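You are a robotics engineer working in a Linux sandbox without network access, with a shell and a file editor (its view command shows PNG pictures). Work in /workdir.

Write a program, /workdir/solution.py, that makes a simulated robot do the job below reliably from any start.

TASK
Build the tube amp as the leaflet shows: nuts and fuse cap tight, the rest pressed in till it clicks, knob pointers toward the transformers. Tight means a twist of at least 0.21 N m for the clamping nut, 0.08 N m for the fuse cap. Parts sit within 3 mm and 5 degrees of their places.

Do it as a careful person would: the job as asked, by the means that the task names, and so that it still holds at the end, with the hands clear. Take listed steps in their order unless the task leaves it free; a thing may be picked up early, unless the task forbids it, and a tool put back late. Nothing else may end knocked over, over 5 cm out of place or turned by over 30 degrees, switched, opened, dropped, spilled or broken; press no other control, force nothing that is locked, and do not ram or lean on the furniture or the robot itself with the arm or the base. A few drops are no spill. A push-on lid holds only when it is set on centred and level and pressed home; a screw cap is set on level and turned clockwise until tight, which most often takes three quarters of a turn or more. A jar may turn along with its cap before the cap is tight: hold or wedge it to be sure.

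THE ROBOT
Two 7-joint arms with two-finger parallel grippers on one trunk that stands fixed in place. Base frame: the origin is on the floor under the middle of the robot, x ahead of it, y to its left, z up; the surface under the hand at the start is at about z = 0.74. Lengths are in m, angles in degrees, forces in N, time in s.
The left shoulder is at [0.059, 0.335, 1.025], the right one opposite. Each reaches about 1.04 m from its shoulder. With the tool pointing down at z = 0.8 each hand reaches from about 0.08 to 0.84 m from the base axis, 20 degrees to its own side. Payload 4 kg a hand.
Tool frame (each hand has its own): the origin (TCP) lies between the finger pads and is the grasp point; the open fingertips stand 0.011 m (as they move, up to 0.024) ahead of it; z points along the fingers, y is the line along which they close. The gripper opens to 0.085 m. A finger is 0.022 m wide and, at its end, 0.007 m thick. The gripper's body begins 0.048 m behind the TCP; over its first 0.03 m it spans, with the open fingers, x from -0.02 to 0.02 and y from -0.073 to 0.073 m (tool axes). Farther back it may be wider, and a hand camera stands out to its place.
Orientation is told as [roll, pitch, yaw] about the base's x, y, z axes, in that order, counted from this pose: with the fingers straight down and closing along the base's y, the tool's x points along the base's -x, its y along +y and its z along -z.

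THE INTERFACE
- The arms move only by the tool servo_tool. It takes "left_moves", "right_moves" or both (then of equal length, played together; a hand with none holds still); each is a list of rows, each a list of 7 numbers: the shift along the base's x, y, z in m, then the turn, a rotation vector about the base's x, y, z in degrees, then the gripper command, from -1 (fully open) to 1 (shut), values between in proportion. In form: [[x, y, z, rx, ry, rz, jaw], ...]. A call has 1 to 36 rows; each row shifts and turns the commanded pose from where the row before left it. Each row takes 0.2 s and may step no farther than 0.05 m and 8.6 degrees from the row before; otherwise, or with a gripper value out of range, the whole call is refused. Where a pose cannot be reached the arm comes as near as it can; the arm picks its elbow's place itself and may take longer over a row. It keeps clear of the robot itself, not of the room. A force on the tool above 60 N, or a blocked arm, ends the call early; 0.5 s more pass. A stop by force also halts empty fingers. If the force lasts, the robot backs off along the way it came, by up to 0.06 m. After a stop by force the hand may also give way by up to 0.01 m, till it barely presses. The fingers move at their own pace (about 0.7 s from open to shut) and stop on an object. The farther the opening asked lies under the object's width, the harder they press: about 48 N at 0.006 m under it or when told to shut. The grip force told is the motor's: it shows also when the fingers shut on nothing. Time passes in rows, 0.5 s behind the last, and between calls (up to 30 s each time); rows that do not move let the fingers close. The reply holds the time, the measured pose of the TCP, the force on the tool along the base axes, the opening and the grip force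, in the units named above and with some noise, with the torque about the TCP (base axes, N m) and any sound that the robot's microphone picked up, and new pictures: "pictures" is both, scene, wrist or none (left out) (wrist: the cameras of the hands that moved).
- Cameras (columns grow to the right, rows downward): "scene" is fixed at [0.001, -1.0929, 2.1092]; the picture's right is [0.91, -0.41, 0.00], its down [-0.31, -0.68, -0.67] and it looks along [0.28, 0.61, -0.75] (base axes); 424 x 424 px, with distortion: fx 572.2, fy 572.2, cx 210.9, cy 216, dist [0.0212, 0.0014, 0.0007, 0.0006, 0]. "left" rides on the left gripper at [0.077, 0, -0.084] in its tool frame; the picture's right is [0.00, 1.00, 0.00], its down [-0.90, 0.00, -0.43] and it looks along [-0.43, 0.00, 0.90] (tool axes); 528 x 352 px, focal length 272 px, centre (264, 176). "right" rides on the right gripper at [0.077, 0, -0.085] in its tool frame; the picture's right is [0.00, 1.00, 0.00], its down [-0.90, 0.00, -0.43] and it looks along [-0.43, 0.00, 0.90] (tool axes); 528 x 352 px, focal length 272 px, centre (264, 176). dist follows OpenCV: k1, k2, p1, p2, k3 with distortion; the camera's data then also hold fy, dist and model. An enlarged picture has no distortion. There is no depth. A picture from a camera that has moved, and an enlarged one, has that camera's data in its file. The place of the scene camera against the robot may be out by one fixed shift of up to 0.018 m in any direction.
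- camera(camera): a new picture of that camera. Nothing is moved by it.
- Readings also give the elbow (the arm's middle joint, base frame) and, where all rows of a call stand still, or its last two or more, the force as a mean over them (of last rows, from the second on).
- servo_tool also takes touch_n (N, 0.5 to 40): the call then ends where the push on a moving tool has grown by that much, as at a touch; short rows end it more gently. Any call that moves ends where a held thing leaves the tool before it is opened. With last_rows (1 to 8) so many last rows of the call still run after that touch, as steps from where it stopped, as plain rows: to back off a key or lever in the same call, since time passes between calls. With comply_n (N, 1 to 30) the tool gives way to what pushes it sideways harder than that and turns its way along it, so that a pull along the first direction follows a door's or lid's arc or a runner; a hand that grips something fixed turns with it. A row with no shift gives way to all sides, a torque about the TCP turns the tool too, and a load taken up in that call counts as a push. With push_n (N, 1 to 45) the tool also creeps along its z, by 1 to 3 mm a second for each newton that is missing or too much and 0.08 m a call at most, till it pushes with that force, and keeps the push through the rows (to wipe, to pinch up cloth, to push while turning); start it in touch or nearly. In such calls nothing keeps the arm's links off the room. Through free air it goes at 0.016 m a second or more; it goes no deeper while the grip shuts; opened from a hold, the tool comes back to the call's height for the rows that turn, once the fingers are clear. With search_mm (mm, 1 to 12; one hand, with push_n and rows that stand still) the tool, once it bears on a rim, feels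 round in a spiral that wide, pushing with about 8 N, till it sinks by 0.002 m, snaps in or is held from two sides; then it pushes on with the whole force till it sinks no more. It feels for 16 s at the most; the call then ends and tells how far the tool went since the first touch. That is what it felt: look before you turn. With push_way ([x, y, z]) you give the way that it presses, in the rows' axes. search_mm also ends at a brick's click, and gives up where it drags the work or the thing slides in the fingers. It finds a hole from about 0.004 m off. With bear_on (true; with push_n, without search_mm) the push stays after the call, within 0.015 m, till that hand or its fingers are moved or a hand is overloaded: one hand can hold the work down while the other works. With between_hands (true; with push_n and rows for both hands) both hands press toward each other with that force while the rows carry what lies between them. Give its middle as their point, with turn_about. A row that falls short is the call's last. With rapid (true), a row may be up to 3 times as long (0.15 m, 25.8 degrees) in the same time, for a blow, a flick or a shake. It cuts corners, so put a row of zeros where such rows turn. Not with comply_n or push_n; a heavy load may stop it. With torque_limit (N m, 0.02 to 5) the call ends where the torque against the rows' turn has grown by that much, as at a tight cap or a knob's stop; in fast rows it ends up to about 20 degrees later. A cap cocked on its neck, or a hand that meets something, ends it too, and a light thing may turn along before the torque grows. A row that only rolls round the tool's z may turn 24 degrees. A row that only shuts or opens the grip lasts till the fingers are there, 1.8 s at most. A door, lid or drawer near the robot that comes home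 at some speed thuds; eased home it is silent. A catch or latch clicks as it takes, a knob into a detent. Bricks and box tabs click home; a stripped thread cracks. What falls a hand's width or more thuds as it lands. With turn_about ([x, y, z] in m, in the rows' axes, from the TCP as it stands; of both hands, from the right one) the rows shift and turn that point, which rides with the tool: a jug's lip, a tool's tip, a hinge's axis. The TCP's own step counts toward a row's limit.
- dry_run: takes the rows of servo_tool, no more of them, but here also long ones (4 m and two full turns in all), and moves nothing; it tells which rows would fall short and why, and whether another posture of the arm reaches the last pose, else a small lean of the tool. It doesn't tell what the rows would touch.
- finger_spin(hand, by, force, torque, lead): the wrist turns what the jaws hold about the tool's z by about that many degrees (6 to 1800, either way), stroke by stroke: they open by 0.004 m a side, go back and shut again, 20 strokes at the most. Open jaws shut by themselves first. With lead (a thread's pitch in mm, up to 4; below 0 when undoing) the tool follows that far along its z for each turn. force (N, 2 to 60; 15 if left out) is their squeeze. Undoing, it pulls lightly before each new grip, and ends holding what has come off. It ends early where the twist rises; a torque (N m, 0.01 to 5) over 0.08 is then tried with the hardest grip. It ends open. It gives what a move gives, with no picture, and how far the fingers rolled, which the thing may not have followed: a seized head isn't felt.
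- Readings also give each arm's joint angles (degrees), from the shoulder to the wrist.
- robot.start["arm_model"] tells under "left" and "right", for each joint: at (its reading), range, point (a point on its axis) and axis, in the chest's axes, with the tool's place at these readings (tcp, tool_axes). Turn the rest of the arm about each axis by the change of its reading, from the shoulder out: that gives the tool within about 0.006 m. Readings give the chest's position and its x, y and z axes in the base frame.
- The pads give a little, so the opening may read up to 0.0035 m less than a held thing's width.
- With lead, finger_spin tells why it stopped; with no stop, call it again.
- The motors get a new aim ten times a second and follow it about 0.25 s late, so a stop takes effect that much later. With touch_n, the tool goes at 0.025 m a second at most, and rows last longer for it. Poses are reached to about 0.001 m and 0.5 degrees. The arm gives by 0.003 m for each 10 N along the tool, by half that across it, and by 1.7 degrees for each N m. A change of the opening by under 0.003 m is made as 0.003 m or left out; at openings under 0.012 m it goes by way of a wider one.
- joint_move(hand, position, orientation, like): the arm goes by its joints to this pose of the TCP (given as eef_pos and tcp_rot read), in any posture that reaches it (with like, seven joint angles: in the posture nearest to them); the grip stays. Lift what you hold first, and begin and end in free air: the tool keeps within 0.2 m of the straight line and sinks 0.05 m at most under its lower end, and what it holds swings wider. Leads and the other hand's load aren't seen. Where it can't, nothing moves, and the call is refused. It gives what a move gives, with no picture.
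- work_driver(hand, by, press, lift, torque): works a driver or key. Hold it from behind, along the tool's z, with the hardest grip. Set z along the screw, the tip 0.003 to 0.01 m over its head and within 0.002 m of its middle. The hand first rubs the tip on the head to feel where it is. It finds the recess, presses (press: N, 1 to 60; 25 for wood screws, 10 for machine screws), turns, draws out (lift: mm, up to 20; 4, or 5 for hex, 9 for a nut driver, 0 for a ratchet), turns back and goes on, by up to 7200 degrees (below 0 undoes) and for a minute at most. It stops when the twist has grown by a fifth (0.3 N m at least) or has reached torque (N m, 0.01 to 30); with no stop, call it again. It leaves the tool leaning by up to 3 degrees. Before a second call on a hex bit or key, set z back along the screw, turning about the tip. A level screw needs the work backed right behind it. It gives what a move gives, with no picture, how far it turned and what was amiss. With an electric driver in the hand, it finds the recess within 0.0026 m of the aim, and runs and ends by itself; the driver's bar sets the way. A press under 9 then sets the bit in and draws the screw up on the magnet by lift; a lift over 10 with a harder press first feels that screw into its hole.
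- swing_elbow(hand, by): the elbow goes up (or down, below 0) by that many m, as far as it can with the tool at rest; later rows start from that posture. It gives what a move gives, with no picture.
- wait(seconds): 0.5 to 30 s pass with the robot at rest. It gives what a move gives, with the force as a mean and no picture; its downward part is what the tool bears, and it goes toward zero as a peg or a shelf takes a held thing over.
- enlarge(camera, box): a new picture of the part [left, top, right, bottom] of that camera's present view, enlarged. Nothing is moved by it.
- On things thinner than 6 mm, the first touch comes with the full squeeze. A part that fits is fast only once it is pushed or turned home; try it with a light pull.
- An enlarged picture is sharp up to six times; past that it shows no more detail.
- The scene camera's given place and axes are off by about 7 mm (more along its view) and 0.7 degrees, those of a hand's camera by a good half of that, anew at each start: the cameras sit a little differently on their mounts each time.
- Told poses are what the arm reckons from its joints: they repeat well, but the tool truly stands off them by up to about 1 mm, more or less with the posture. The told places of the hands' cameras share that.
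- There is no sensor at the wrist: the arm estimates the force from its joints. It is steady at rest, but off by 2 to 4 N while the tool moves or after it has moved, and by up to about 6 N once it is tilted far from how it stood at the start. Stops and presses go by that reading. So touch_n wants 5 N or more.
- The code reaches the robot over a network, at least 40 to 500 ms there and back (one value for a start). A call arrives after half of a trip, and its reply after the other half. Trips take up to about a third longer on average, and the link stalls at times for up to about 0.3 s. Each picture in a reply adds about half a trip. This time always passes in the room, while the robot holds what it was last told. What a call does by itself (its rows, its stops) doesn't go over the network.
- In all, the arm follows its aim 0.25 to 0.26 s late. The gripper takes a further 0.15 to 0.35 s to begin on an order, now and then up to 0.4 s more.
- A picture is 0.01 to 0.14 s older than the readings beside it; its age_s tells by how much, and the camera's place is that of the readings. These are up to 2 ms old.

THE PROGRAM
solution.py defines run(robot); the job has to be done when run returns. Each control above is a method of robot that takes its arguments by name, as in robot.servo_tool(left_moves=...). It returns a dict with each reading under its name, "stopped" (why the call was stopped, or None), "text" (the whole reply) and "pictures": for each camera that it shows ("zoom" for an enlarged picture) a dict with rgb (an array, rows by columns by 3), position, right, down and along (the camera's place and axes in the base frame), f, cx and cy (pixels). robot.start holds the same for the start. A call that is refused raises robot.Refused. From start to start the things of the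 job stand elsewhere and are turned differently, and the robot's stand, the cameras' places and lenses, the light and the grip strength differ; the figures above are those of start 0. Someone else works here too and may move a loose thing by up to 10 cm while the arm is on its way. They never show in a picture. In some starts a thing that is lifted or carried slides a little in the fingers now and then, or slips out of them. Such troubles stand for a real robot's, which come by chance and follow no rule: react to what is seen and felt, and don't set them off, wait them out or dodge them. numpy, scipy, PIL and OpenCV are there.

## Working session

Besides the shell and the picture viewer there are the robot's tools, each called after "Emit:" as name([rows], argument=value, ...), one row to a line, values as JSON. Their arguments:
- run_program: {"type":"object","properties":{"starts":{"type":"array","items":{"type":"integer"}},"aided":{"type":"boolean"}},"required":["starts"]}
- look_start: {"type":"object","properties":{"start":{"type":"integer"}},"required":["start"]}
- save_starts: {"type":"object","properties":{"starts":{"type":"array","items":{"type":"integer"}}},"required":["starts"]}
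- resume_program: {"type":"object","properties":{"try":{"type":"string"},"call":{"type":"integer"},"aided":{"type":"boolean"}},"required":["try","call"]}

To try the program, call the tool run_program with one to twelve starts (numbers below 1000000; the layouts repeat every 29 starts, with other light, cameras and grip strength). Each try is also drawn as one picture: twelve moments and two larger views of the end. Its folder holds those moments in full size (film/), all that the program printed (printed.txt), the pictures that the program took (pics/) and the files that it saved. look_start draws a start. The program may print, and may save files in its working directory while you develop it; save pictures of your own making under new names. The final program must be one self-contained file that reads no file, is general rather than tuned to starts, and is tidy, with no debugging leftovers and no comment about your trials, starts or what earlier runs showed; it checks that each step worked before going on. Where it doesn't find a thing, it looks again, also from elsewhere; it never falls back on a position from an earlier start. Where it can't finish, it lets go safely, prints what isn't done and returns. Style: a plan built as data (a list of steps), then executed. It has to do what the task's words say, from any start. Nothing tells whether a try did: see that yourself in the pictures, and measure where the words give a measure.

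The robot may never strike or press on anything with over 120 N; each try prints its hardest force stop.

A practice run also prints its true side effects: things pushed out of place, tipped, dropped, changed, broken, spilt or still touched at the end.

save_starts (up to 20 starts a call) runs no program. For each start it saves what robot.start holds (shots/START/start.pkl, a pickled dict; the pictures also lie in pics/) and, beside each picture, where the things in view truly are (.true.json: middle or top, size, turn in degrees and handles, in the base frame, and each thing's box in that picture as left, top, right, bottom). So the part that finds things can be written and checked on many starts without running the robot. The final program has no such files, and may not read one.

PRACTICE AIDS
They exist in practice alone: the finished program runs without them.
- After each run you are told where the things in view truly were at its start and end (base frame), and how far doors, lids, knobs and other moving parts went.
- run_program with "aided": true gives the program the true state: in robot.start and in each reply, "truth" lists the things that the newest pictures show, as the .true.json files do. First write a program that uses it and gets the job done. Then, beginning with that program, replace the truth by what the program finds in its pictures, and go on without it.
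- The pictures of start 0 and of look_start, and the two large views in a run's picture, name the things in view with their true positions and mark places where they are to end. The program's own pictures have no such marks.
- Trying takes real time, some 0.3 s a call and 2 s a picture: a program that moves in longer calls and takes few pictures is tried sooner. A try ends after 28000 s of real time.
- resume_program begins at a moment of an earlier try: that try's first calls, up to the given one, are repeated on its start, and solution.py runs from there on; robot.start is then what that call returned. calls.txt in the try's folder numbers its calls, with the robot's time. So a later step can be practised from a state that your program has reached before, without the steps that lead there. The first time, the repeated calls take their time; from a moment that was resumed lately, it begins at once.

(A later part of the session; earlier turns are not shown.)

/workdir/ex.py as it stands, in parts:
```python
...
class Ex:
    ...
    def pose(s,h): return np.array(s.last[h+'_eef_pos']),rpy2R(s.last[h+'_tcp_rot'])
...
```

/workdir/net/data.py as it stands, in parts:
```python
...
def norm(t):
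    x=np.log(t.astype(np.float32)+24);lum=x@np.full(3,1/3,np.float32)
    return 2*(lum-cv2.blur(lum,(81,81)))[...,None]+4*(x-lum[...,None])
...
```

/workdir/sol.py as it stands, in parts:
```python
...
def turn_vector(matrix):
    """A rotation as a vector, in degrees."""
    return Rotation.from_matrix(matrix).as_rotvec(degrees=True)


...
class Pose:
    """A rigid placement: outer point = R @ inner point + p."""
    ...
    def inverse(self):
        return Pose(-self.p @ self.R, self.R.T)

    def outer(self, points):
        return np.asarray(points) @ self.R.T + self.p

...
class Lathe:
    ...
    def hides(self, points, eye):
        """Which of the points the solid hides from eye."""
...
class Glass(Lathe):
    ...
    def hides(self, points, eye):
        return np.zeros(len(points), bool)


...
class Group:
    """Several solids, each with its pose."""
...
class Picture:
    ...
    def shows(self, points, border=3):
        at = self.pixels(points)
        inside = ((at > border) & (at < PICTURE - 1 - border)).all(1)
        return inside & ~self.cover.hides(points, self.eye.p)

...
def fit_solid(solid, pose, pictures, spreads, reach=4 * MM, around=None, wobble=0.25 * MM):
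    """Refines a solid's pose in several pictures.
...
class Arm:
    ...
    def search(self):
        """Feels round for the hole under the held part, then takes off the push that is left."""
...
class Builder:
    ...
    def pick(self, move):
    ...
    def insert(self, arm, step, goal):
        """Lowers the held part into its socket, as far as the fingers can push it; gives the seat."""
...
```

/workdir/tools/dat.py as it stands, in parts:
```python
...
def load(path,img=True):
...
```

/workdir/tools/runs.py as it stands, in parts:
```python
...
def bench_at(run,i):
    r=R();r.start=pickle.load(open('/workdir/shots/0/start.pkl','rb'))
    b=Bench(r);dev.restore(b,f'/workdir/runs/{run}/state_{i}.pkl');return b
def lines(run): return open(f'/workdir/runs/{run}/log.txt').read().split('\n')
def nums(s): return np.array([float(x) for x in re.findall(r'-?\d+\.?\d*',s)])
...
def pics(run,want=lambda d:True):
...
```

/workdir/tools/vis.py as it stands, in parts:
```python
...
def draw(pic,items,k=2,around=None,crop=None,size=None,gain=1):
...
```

```bash
cd /workdir && cat > /tmp/t.py <<'E'
import sys;sys.path.insert(0,'/workdir/tools')
from runs import *
for d in sorted(glob.glob('/workdir/runs/020_*'))+['017_start32','017_start45']:
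    run=d.split('/')[-1];k=False;out=[]
    for l in lines(run):
        if l.startswith('==='): k='knob' in l
        if k and l.startswith('  move'): out.append(' | '+l.split()[3][0]+l.split()[5]+l.split()[8][:2])
        if k and l.startswith('  load'): out.append(f' L{nums(l)[-1]}')
        if k and l.startswith('  seen'): out.append(f' {nums(l)[-2]}')
    print(run[-2:],''.join(out))
P=pics('020_start36',lambda d:d['i'] in(176,177))
b=bench_at('020_start36',14);p=P[1];arm=b.arms[p.side=='right']
ar=Group([(o.kind.body,o.pose) for o in p.mounted]+[(p.load.kind.body,p.tool@p.load.pose)])
f=fit_solid(CHASSIS,arm.chassis,[p],[1, 1, 0.1, 0.01, 0.01, 0.02], 2 * MM,ar, wobble=0.01 * MM);print(f.support,f.points)
cv2.imwrite('/tmp/a.png',np.hstack([draw(P[0],[(p.load.kind.look,p.tool@p.load.pose)],1),draw(p,[(CHASSIS,arm.chassis)],1,ar)]))
E
OMP_NUM_THREADS=1 python3 /tmp/t.py
```

```text
36  | l0se L-1.3 -2.3 -2.6 | r0se L-0.2 -1.1 -0.3
t4 
41  | r0se L1.4 0.6 0.3 | r45se L-0.1 -0.1 0.3
47  | r0se L-0.8 1.2 0.4 | r0se L1.0 1.7 0.8
51  | l0se L-2.1 -2.0 -2.5 | r60se L0.0 -12.0 -13.3 -13.7 | r0se L-0.2 0.9 -0.5
53  | r75st | r75st L0.3 | r45se L0.4 1.3 -0.3 | r0se L-0.0 0.8 1.0
57  | l0se L-0.5 -1.1 -1.5 | r110st L0.0 | r60se L-0.2 1.2 2.3
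58  | r0se L-0.5 0.1 -0.7 | r0se L0.3 -0.7 -0.3
64  | r0se L-0.0 0.1 0.5 | r0se L-4.4 -0.3 -0.1
68  | r90st | r90st | rrollst | r90st | rrollst | rrollst | rrollst | rrollst | l90st | l90st
32  | r0se L-0.6 0.0 | l0se L-0.6 -0.3
45  | r0se L0.6 0.2 | r0se L0.3 0.9
0.0 7
```

View /tmp/a.png

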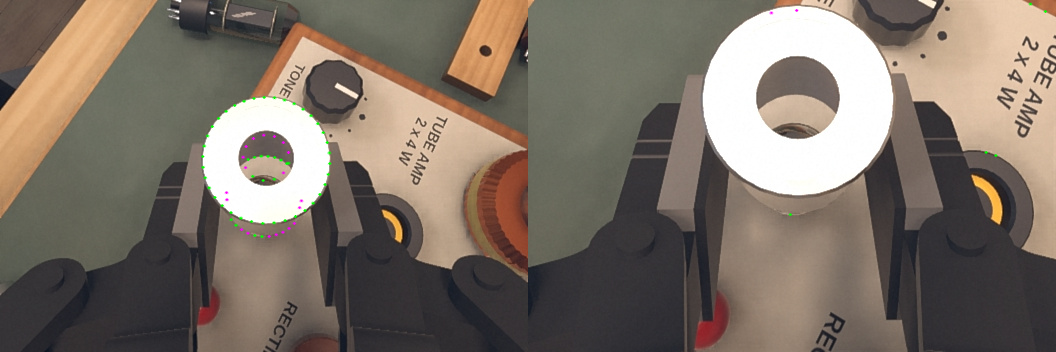

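```bash
cd /workdir && cat > tools/tilt.py <<'E'
"""tilt.py batch [plan indices]: final offsets of mounted parts from all later pictures"""
from runs import *
ims=[]
for d in sorted(glob.glob(f'/workdir/runs/{sys.argv[1]}*')):
  run=d.split('/')[-1]
  for i in map(int,sys.argv[2].split(',')):
    P=pics(run,lambda d:len(d['mounted'])>i and d['by']!='check_load')
    if not P: continue
    part=P[0].mounted[i];V=[]
    for p in P:
        ar=Group([(o.kind.body,o.pose) for j,o in enumerate(p.mounted) if j!=i]+[(p.cover,Pose())]+([(p.load.kind.body,p.tool@p.load.pose)] if p.load else []))
        pts=part.pose.outer(part.kind.skin[:,:3]);pts=pts[pts[:,2]>part.pose.p[2]]
        if (p.shows(pts)&~ar.hides(pts,p.eye.p)).mean()>.7: p.cover=ar;V.append(p)
    if len(V)<2: continue
    V=pick(V,part.pose.p,Group([(CHASSIS,P[0].frame)]),6,3)
    f=fit_solid(part.kind.look,part.pose,V,[1,1,1,5,5,3 if part.kind.symmetry else .01],2*MM,Group([(CHASSIS,P[0].frame)]),wobble=.4*MM);o=part.pose.inverse()@f.pose
    mv=[l for l in '\n'.join(lines(run)).split(f'=== step {i} ')[1].split('===')[0].split('\n') if l.startswith(('  move','  top'))]
    print(run[-2:],i,len(V),(o.p*1e3).round(1),turn_vector(o.R).round(1),f'sup {f.support:.2f} doubt',np.degrees(f.doubt[3:5]).round(1),re.findall(r'lean \w+ |top',' '.join(mv))[-2:])
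    ims.append(np.vstack([draw(p,[(part.kind.look,part.pose)],crop=(part.pose.p+.005*Z,.024),size=200) for p in (V*3)[:3]]))
cv2.imwrite('/tmp/a.png',np.hstack(ims[:8]))
E
cd tools; OMP_NUM_THREADS=1 python3 tilt.py 020 9
```

```text
36 9 6 [ 0.4 -0.7  1.4] [ 1.1  4.7 -0.8] sup 0.52 doubt [0.4 0.5] ['lean 40 ']
41 9 5 [-0.5 -0.1  1.5] [-0.6 -0.3  0.2] sup 0.62 doubt [0.5 0.3] ['lean 52 ']
47 9 6 [-0.7  0.6  0.9] [1.6 3.2 0.1] sup 0.65 doubt [0.5 0.3] ['lean 135 ', 'lean 45 ']
51 9 6 [-0.   0.3  1. ] [-0.9 -0.1 -0.1] sup 0.52 doubt [0.4 0.3] ['lean 60 ', 'top']
53 9 6 [-0.4  0.2  0.8] [ 0.5  4.  -1. ] sup 0.59 doubt [0.4 0.3] ['lean 90 ', 'lean 35 ']
57 9 6 [ 0.5 -0.3  0.8] [ 0.6  2.  -0.4] sup 0.57 doubt [0.4 0.3] ['lean 135 ', 'lean 40 ']
58 9 6 [0.3 0.2 0.7] [ 0.1 -2.9  0. ] sup 0.61 doubt [0.4 0.8] ['lean 135 ', 'lean 60 ']
64 9 6 [-0.2 -0.2  1. ] [-1.2  1.3 -0.7] sup 0.62 doubt [0.4 0.3] ['lean ends ', 'lean 45 ']
```

View /tmp/a.png

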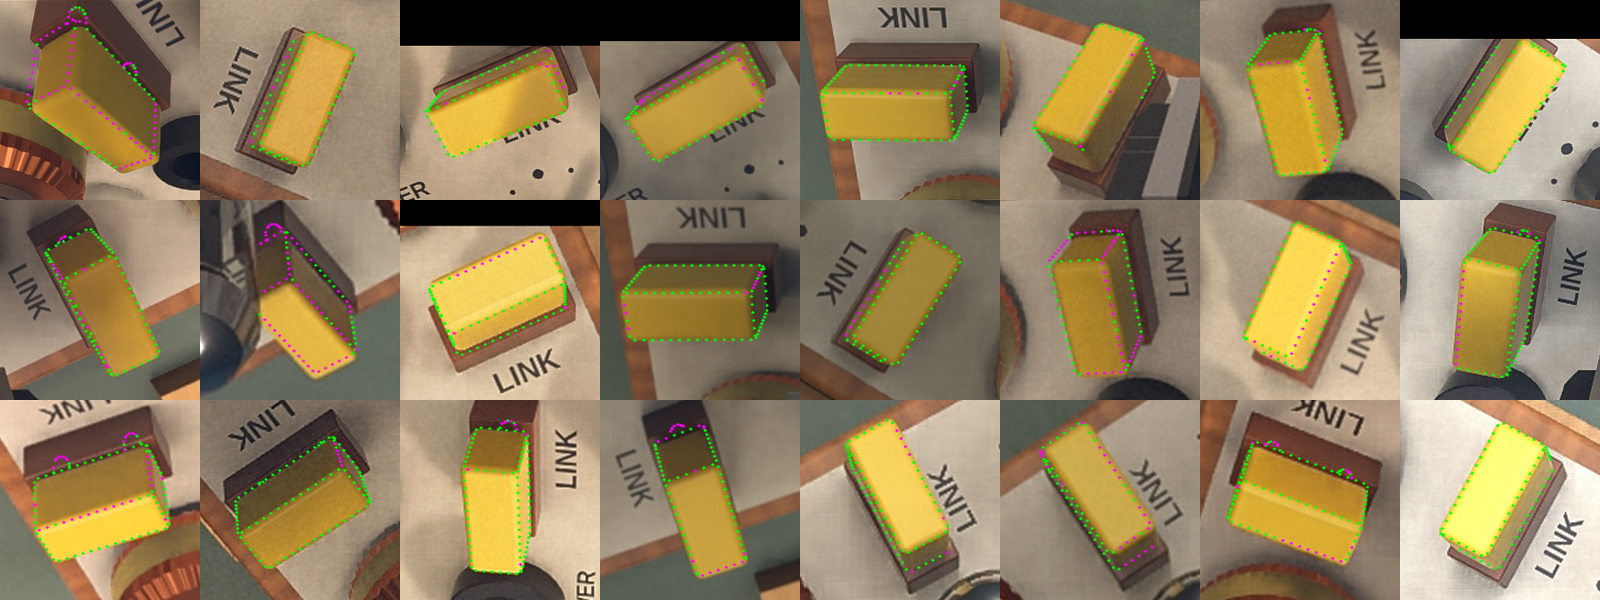

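```bash
cd /workdir/tools; export OMP_NUM_THREADS=1 OPENBLAS_NUM_THREADS=1; (python3 tilt.py 020 6,7,8,10,11 > /tmp/o1 & python3 tilt.py 020 12,13,14,15,16,17,18 >/tmp/o2; wait; python3 tilt.py '01[67]_start[14]' 9;python3 tilt.py '017_start32' 9); cat /tmp/o1 /tmp/o2 | python3 -c "
import sys,re,numpy as np
R={}
for l in sys.stdin:
    n=[float(x) for x in re.findall(r'-?\d+\.?\d*',l)];le=re.findall(r'lean (\d+)',l)[-1]
    R.setdefault(int(n[1]),[]).append(f'{np.hypot(n[6],n[7]):.1f}/{le}'+'T'*('top' in l))
for k in sorted(R): print(k,*R[k])
"; awk '/=== step 9 /,/=== step 10 /' ../runs/020_start36/log.txt | awk '/load pic/,0' | cut -c1-150; awk '/=== step 9 /,/=== step 10 /' ../runs/020_start53/log.txt | tail -16 | cut -c1-150
```

```text
43 9 4 [-0.9  0.3  0.8] [ 0.   5.5 -0.4] sup 0.56 doubt [0.5 0.4] ['lean 35 ']
45 9 4 [ 1.1  0.1 -0.1] [ 0.9 -0.7 -1.8] sup 0.62 doubt [0.6 0.5] ['lean 45 ']
49 9 6 [-0.7  0.3  0.9] [-1.5  0.4 -0.6] sup 0.58 doubt [0.4 0.3] ['lean 40 ']
32 9 6 [-1.5 -0.4  0.9] [0.5 7.4 1.1] sup 0.55 doubt [0.5 0.4] ['lean 52 ']
6 0.2/60 0.4/30 0.3/30 0.1/60 0.3/60T 0.2/60 0.4/60 0.8/60
7 0.6/60 0.6/60T 0.6/45 0.4/45 0.5/60 0.3/60T 0.5/60T 2.8/60
8 0.4/0T 1.1/0T 0.4/0T 0.5/30T 0.1/0T 0.0/0T 0.5/0T 1.1/30T
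10 0.5/0T 0.1/0T 0.3/0T 0.2/0T 0.2/45T 0.4/0T 0.1/0T 0.2/0T
11 0.4/0T 0.3/45T 0.4/0T 0.5/0T 0.3/0T 0.1/60T 0.3/0T 0.3/0T
12 0.2/0
14 0.0/30
  load pic139 True [0.28, 0.25, 0.4, 0.41] 40 [-0.  0.  0.] [-0.  0.  0.]
  chassis 0.66 [ 0.04 -0.13  0.12]
#517 t1280 servo r n7 [  0.6  -0.8 -12.8] j1.00  -> [ 491.6 -138.2  847.5] w29.9 F [ 2. -1.  0.]  
  home [ 491.5 -138.7  833.6]
#518 t1281 servo r n7 [ -0.1  -0.5 -16.8] j1.00 {'touch_n': 7} -> [ 491.3 -138.4  845.3] w29.9 F [ 0. -0. -2.]  ['stopped in row 3 (right hand): the f
#519 t1282 servo r n4 [-2.3 -0.9 -6.8] j1.00  -> [ 491.  -138.2  839.2] w29.9 F [ 4. -0.  2.]  
#520 t1283 servo r n2 [2.3 0.9 0.7] j1.00  -> [ 491.1 -138.4  838.8] w29.9 F [ 1.  0. -0.]  
#521 t1285 servo r n5 [-2.6 -1.  -7.8] j1.00  -> [ 490.8 -138.7  836.1] w29.9 F [ 4. -2.  8.]  
#522 t1286 servo r n4 [-1.6 -0.6 -7.4] j1.00  -> [ 490.7 -138.7  835.7] w29.9 F [ 2. -2. 21.]  
#523 t1288 servo r n4 [-2.4 -1.  -7.4] j1.00  -> [ 491.  -138.6  834.5] w29.9 F [ 4. -1. 30.]  ['heard: snap']
#524 t1290 servo r n6 [ 6.7  2.6 17.9] j1.00  -> [ 491.4 -138.6  834.8] w29.9 F [ 3. -0.  2.]  
#525 t1291 servo r n1 [0. 0. 0.] j0.10  -> [ 490.7 -139.3  834.3] w38.8 F [ 2. -2. -0.]  
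#526 t1292 wait r  {'seconds': 0.5} -> [ 490.8 -139.1  834.5] w38.8 F [ 2. -2. -0.]  
#527 t1294 servo r n7 [-38.4   4.1  46. ] j0.10  -> [ 451.9 -134.3  880.4] w38.8 F [ 2. -2. -1.]  
=== step 10 pointer knob call 527 t 1294 cpu 58 pic141 real 3154
#527 t1318 servo r n8 [  0.    0.  -41.2] j1.00  -> [ 476.2 -145.5  860.4] w30.0 F [ 1. -1.  4.]  
  load pic139 True [0.3, 0.36, 0.34, 0.47] 40 [ 0. -0. -0.] [-0. -0. -0.]
  chassis 0.63 [ 0.39 -0.2   0.21]
#530 t1321 servo r n7 [  0.5  -0.1 -11.8] j1.00  -> [ 476.6 -145.   848.4] w30.0 F [ 1. -1.  3.]  
  home [ 476.8 -145.6  834.7]
#531 t1323 servo r n7 [  0.2  -0.6 -16.8] j1.00 {'touch_n': 7} -> [ 476.4 -145.1  846.4] w30.0 F [ 0. -2.  3.]  ['stopped in row 3 (right hand): the f
#532 t1324 servo r n4 [-2.2 -1.  -6.4] j1.00  -> [ 475.8 -145.7  840.6] w30.0 F [5. 1. 4.]  
#533 t1325 servo r n2 [2.2 1.  0.6] j1.00  -> [ 476.1 -145.3  840.3] w30.0 F [ 0. -1.  3.]  
#534 t1326 servo r n4 [-2.4 -1.1 -7.3] j1.00  -> [ 475.7 -145.3  837.1] w30.0 F [ 2. -1. 10.]  
#535 t1328 servo r n4 [-1.3 -0.6 -7. ] j1.00  -> [ 475.6 -145.3  836.7] w30.0 F [-0. -1. 22.]  
#536 t1329 servo r n4 [-2.3 -1.  -7. ] j1.00  -> [ 475.7 -145.3  835.7] w30.0 F [ 2. -2. 32.]  ['heard: snap']
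#537 t1331 servo r n6 [ 6.   2.7 16.4] j1.00  -> [ 476.  -145.3  835.9] w30.0 F [-2.  0.  4.]  
#538 t1332 servo r n1 [0. 0. 0.] j0.09  -> [ 476.5 -145.8  835.9] w38.8 F [ 0. -1.  3.]  
#539 t1334 wait r  {'seconds': 0.5} -> [ 476.5 -145.8  835.9] w38.8 F [ 0. -1.  3.]  
#540 t1336 servo r n7 [-34.6   1.1  49. ] j0.09  -> [ 442.5 -144.6  885.2] w38.8 F [ 2. -2.  2.]  
=== step 10 pointer knob call 540 t 1336 cpu 78 pic141 real 3461Traceback (most recent call last):
  File "/workdir/tools/tilt.py", line 19, in <module>
    ims.append(np.vstack([draw(p,[(part.kind.look,part.pose)],crop=(part.pose.p+.005*Z,.024),size=200) for p in (V*3)[:3]]))
               ~~~~~~~~~^^^^^^^^^^^^^^^^^^^^^^^^^^^^^^^^^^^^^^^^^^^^^^^^^^^^^^^^^^^^^^^^^^^^^^^^^^^^^^^^^^^^^^^^^^^^^^^^^^^
    return _nx.concatenate(arrs, 0, dtype=dtype, casting=casting)
           ~~~~~~~~~~~~~~~^^^^^^^^^^^^^^^^^^^^^^^^^^^^^^^^^^^^^^^
ValueError: need at least one array to concatenate
```

```bash
cd /workdir/tools; export OMP_NUM_THREADS=1 OPENBLAS_NUM_THREADS=1; sed -i 's/^    f=fit_solid(part.kind.look,part.pose,V,\[1,1,1,5/    if len(V)<2: continue\n&/' tilt.py; cat > tsum.py <<'E'
import sys,re,numpy as np
R={}
for l in sys.stdin:
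    n=[float(x) for x in re.findall(r'-?\d+\.?\d*',l)];le=re.findall(r'lean (\d+)',l)[-1]
    R.setdefault(int(n[1]),[]).append(f'{np.hypot(n[6],n[7]):.1f}/{le}'+'T'*('top' in l)+f'({np.linalg.norm(n[3:6]):.1f}mm)'*int(np.linalg.norm(n[3:6])>1.7))
for k in sorted(R): print(k,*R[k])
E
(python3 tilt.py 020 1,2,3,4,5,12,13 > /tmp/o1 & python3 tilt.py 020 14,15,16,17,18 >/tmp/o2; wait; cat /tmp/o1 /tmp/o2 | python3 tsum.py;  python3 tilt.py '017_start4[359]' 6,7,14,15,16,17,18 >/tmp/o1 &  python3 tilt.py '017_start32' 6,7,14,15,16,17,18 >/tmp/o2; wait; cat /tmp/o1 /tmp/o2 | python3 tsum.py)
```

```text
4 0.7/0 0.5/0 0.5/0 0.9/0 0.4/0 0.5/0 0.4/0 0.4/0
5 0.8/0 0.6/0 0.7/0 0.6/0 0.5/0 0.4/0 0.5/0 0.8/0
12 0.2/0 3.2/60
16 0.3/45 0.1/45 0.1/30 0.2/45 0.1/0 0.1/0 0.4/45 0.4/0
17 1.0/45 0.1/45 0.2/45 0.3/0 0.0/0 0.1/45 0.3/45 0.4/0
18 0.1/60 0.1/0 0.1/0 0.0/45 0.0/0 0.1/60 0.2/60(2.0mm) 0.1/45
6 0.5/45 0.4/45 0.2/45 0.2/45
7 0.2/60 0.1/60 0.4/45 0.4/0
16 0.1/0 0.2/0 0.5/45 0.0/45
17 0.1/45 0.3/60 0.2/45 0.1/45
18 0.2/0 0.2/0 0.1/45 0.2/0
```

```bash
cd /workdir/tools; export OMP_NUM_THREADS=1 OPENBLAS_NUM_THREADS=1; sed -i 's/if j!=i\]+/if j!=i and not (i in(14,15) and j==i-2)]+/; s/mean()>.7:/mean()>(.45 if i in(12,13) else .7):/' tilt.py; (python3 tilt.py 020 14,15 > /tmp/o1 & python3 tilt.py '017_start4[359]' 12,13,14,15 >/tmp/o2; wait; python3 tilt.py 020 12,13 | tee /tmp/o3; cat /tmp/o1 /tmp/o2 /tmp/o3| python3 tsum.py); for d in ../runs/020_* ../runs/017_start{32,43,45,49}; do awk '/=== step 12 /,/=== step 16 /' $d/log.txt | grep -E "seen|move.*seat|load" | awk '/move/{printf " |%s%s",substr($3,1,1),$6} /load/{printf " L%s",$(NF-1)} /seen/{printf " T%s",$(NF-4)} END{print ""}'; done
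```

```text
36 12 2 [ 0.9 -0.1 -1. ] [-0.2  0.1  0. ] sup 0.48 doubt [0.3 0.2] ['lean 0 ']
41 12 2 [-0.8  0.   0.4] [-0.3 -0.1  0. ] sup 0.61 doubt [0.3 0.2] ['lean 0 ']
51 12 2 [-1.   0.5  0.6] [-0.1  0.2  0. ] sup 0.52 doubt [0.2 0.4] ['lean 0 ']
51 13 2 [-0.5 -0.8  0.4] [-0.  -0.1 -0. ] sup 0.49 doubt [0.3 0.3] ['lean 90 ', 'lean 30 ']
58 12 3 [ 0.4 -0.5  0.4] [-3.1  0.7 -0. ] sup 0.23 doubt [0.4 0.4] ['lean 60 ']
58 13 2 [-0.3 -0.7  0.1] [-0.1  1.1 -0. ] sup 0.51 doubt [0.3 0.3] ['lean 45 ']
64 12 2 [-0.1 -0.2  0. ] [ 1.5 -0.1  0. ] sup 0.23 doubt [1.3 1.7] ['lean 0 ']
64 13 2 [-0.3  0.4  0.2] [-0.8 -0.1 -0. ] sup 0.24 doubt [1.7 1.4] ['lean 60 ']
12 1.5/45 0.2/0 0.3/0 0.2/0 3.2/60 1.5/0
13 2.5/60 0.1/30 1.1/45 0.8/60
14 0.7/30(2.5mm) 0.5/45 0.0/60 0.2/45 0.1/45 0.1/60 0.5/45T 0.4/30 0.1/45 0.8/45 0.9/45
15 0.6/60(2.7mm) 0.2/45 0.1/30 0.6/45 0.0/45 0.1/60 0.1/45 0.3/45(1.9mm) 0.3/60T 0.6/45 0.4/45
 |t0 L-0. |t45 L0. L0. |s45 L-0. L0. |s30 L0. L0. |s60 L0.

 |t0 L0. |t30 L0. |s45 L-0. |s45 L0.
 |t60 L-4. |t60 L0. |s60 L0. |s30 L-0.
 |t0 L0. L0. |t30 L-0. |s45 L0. |s45 L-0.
 |t0 L0. |t60 L0. L0. |s45 L-1.2 |s45 L-1.
 L0. |t45 L0. |t60 L-0. |s60 L0. |s60 L0.
 |t60 L-0. |t45 L0. |s45 L-0. T0.0 |s45 L-0.5
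 |t0 L-0. |t60 L0. |s30 L-0. L0. |s45 L-1.

 |t0 L-0. |t45 L2. |s45 L-0. |s30 L0.
 |t0 L0. |t60 L0. |s45 L-1.3 |s60 L-0. T0.0
 L0. |t45 L0. |t30 L0. |s45 L-1.2 |s45 L0.
 L0. |t45 L-0. L0. |t45 L0. |s45 L-0. L-0. |s45 L0.
```

View /tmp/a.png

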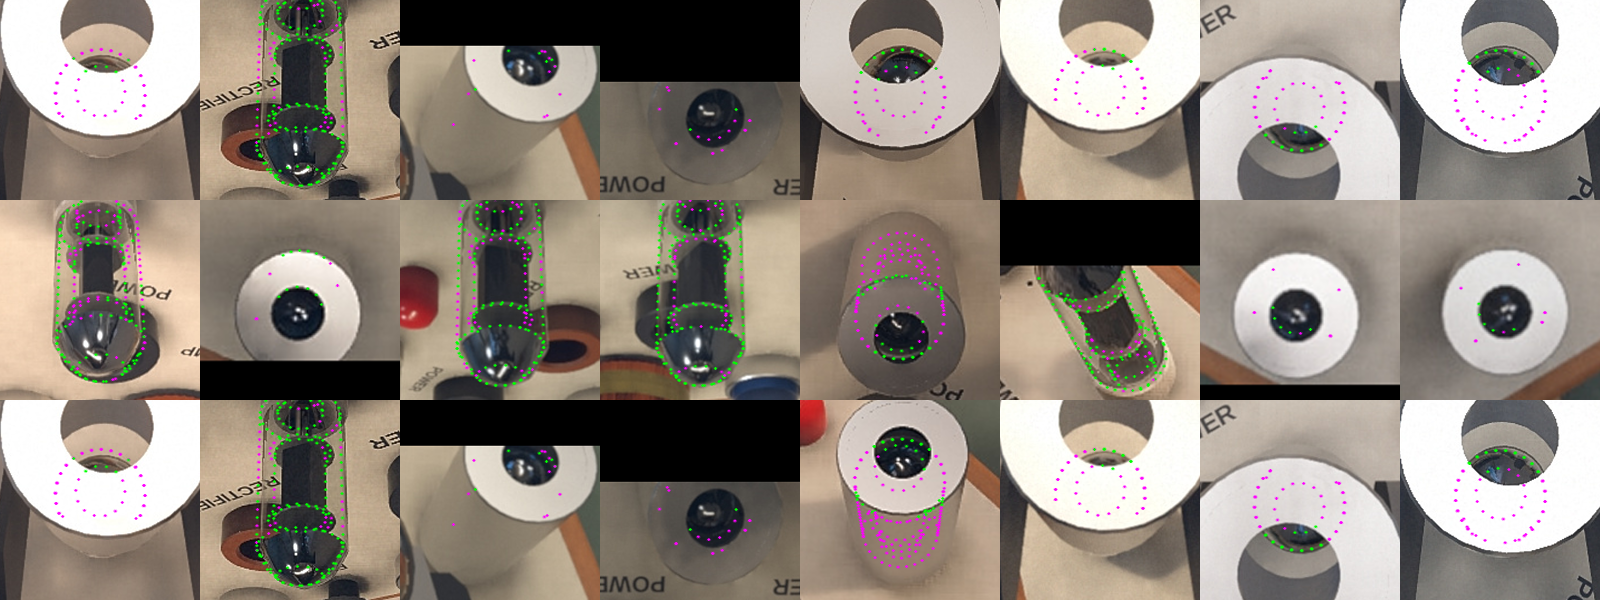

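```bash
cat /tmp/o1 /tmp/o2 | awk '$2>13' | cut -c1-62
```

```text
36 14 3 [0.7 2.1 1.2] [-0.1 -0.7  0. ] sup 0.57 doubt [0.2 0.1
36 15 5 [-0.5  2.   1.7] [ 0.3 -0.5 -0. ] sup 0.55 doubt [0.1 
41 14 3 [-1.3  0.2  0.3] [ 0.3 -0.4  0. ] sup 0.57 doubt [0.1 
41 15 3 [-0.9 -0.6  0.2] [0.1 0.2 0. ] sup 0.55 doubt [0.2 0.1
47 14 3 [0.5 0.5 0.3] [-0. -0. -0.] sup 0.58 doubt [0.1 0.1] [
47 15 3 [ 0.1 -0.5 -0.2] [ 0.  -0.1  0. ] sup 0.59 doubt [0.1 
51 14 3 [-0.3  0.4 -0.1] [-0.2  0.   0. ] sup 0.42 doubt [0.2 
51 15 4 [-0.4  0.9 -0.3] [-0.6  0.2  0. ] sup 0.40 doubt [0.2 
53 14 4 [ 0.2  0.2 -0.3] [0.1 0.1 0. ] sup 0.57 doubt [0.2 0.2
53 15 4 [ 0.   0.1 -0.7] [ 0. -0. -0.] sup 0.57 doubt [0.2 0.2
57 14 3 [ 0.5  0.4 -0.1] [-0.1  0.1  0. ] sup 0.57 doubt [0.2 
57 15 4 [ 0.2 -0.7  0.2] [ 0.1 -0.  -0. ] sup 0.55 doubt [0.1 
58 14 3 [ 0.1  0.2 -0.8] [ 0.3  0.4 -0. ] sup 0.62 doubt [0.2 
58 15 3 [ 0.1 -0.2  0.6] [ 0.1  0.1 -0. ] sup 0.60 doubt [0.2 
64 14 4 [ 0.3 -0.   0.3] [0.  0.4 0. ] sup 0.49 doubt [0.1 0.2
64 15 4 [-1.4 -1.2 -0.4] [ 0.3 -0.1 -0. ] sup 0.59 doubt [0.2 
43 14 4 [ 0.1  0.2 -0.6] [-0.1  0.  -0. ] sup 0.61 doubt [0.2 
43 15 4 [-0.2 -0.4 -0.7] [ 0.1 -0.3 -0. ] sup 0.53 doubt [0.2 
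45 14 4 [ 0.8 -0.9 -0.6] [-0.8  0.1  0. ] sup 0.64 doubt [0.3 
45 15 4 [-0.4  1.3 -0.6] [ 0.5 -0.4  0. ] sup 0.68 doubt [0.2 
49 14 2 [ 0.2  0.4 -0.5] [ 0.3 -0.8  0. ] sup 0.61 doubt [0.7 
49 15 4 [-0.2  0.2 -0.7] [-0.2  0.3  0. ] sup 0.59 doubt [0.2 
```

```bash
cd /workdir && cat > /tmp/t.py <<'E'
import sys;sys.path.insert(0,'/workdir/tools')
from runs import *
R={}
for d in sorted(glob.glob('/workdir/runs/020_*')+glob.glob('/workdir/runs/017_start[34][2359]')):
    run=d.split('/')[-1];prev=0
    if run.endswith('39'): continue
    for l in lines(run):
        if l.startswith('==='): k=' '.join(l.split()[3:5])
        if (m:=re.search(r'F \[(.*?)\]',l)):
            f=nums(m[1])[2]
            if 'snap' in l: R.setdefault(k,[]).append(f'{prev:.0f}-{f:.0f}')
            prev=f
for k,v in R.items(): print(k,*v)
E
OMP_NUM_THREADS=1 python3 /tmp/t.py;  awk '/=== step 7 /,/=== step 8 /' runs/020_start64/log.txt | tail -15 | cut -c1-130
```

```text
can capacitor 12-16 13-18 14-18 36--3 16-19 15-19 10-16 8-14 11-15 15-26 13-18 18-33 21-27 12-20 18-24 14-26 26-32 9-13 9-20 14-28 23-29 14-19 14-26 11-19 13-18 16-22 14-24 11-16
lamp jewel 14-23 13-22 22-34 12-24 12-22 12-22 24-33 5-11 24-33 14-24 24-34 10-20 23-32 24-35
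bridging link 25-34 12-25 24-36 26-33 21-30 26-36 23-33 25-35 22-32 18-29 12-24 12-21 17-28
pointer knob 13-22 11-23 11-21 11-22 13-23 24-35 25-29 13-24 25-37 26-35 13-21 12-22 12-22 11-20 11-22 11-22 24-34 24-34 14-25 25-35 22-31 11-23 22-33 10-19 22-32 10-21
small tube 11-22 13-25 14-22 14-25 12-23 15-24 11-23 14-24 12-22 11-24 14-22 15-25 14-24 9-20 13-22 11-23 12-22 13-23 12-21 11-20 11-22 11-23 13-24 13-23 10-21 13-22
tube shield 14-26 14-24 23-34 24-34 10-22 25-34 12-22 13-25 28-38 16-24 12-21 28-35 27-38 24-34 14-26 12-22 15-25 26-35 12-23 10-20 25-36 7-19 24-36 12-22 21-30 23-35
power tube 13-23 15-24 15-25 13-24 12-23 1--14 11-22 5-16 14-25 4-15 14-26 13-23 14-26 2-14 11-20 11-21 -0-11 11-21 24-32 10-21 10-20 -1-10 12-23 13-22 10-20 23-34
rectifier tube 13-23 12-24 13-25 0-10 13-21 15-27 13-23 0-8 12-24 12-21 12-23 2-1 -2--4
#483 t1277 servo r n7 [  0.4  -3.4 -13. ] j1.00  -> [693.7 -89.7 849.4] w27.6 F [ 1. -1.  0.]  
  home [693.7 -89.8 836.5]
#484 t1278 servo r n6 [ -0.   -0.1 -15.8] j1.00 {'touch_n': 7} -> [693.9 -89.4 847.9] w27.6 F [ 1. -2.  2.]  ['stopped in row 3 (r
#485 t1280 servo r n5 [-2.  -1.4 -9.6] j1.00  -> [693.7 -89.8 847.9] w27.6 F [ 2. -2. 15.]  
#486 t1282 servo r n4 [2.  1.4 9.6] j1.00  -> [693.6 -89.9 847.9] w27.6 F [ 2. -2.  3.]  
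#487 t1299 servo r n5 [0. 0. 0.] j1.00 {'push_n': 10, 'search_mm': 4, 'push_way': [0, 0, -1]} -> [694.3 -84.5 842.4] w27.6 F [2. 0
#488 t1301 servo r n5 [0.9 2.7 5.2] j1.00  -> [694.3 -84.4 842.4] w27.6 F [ 2. -0.  4.]  
#489 t1302 servo r n2 [0. 0. 0.] j1.00  -> [694.3 -84.4 842.4] w27.6 F [2. 1. 4.]  
#490 t1304 servo r n5 [ -2.2  -1.6 -10.6] j1.00  -> [694.4 -84.5 842.3] w27.6 F [ 2.  1. 16.]  
#491 t1305 servo r n5 [ -2.2  -1.6 -10.6] j1.00  -> [694.4 -84.9 838.2] w27.6 F [ 4.  0. 22.]  ['heard: snap']
#492 t1307 servo r n6 [ 4.4  3.1 16.9] j1.00  -> [694.4 -85.  838. ] w27.6 F [ 0. -1.  5.]  
#493 t1309 servo r n1 [0. 0. 0.] j0.16  -> [694.3 -85.  837.8] w36.4 F [ 0. -1.  2.]  
#494 t1310 wait r  {'seconds': 0.5} -> [694.4 -85.  838. ] w36.4 F [ 0. -1.  2.]  
#495 t1313 servo r n6 [  1.2 -51.6  30.5] j0.16  -> [ 696.2 -137.1  867.9] w36.4 F [ 1. -2.  1.]  
=== step 8 lamp jewel call 495 t 1313 cpu 76 pic133 real 3175
```

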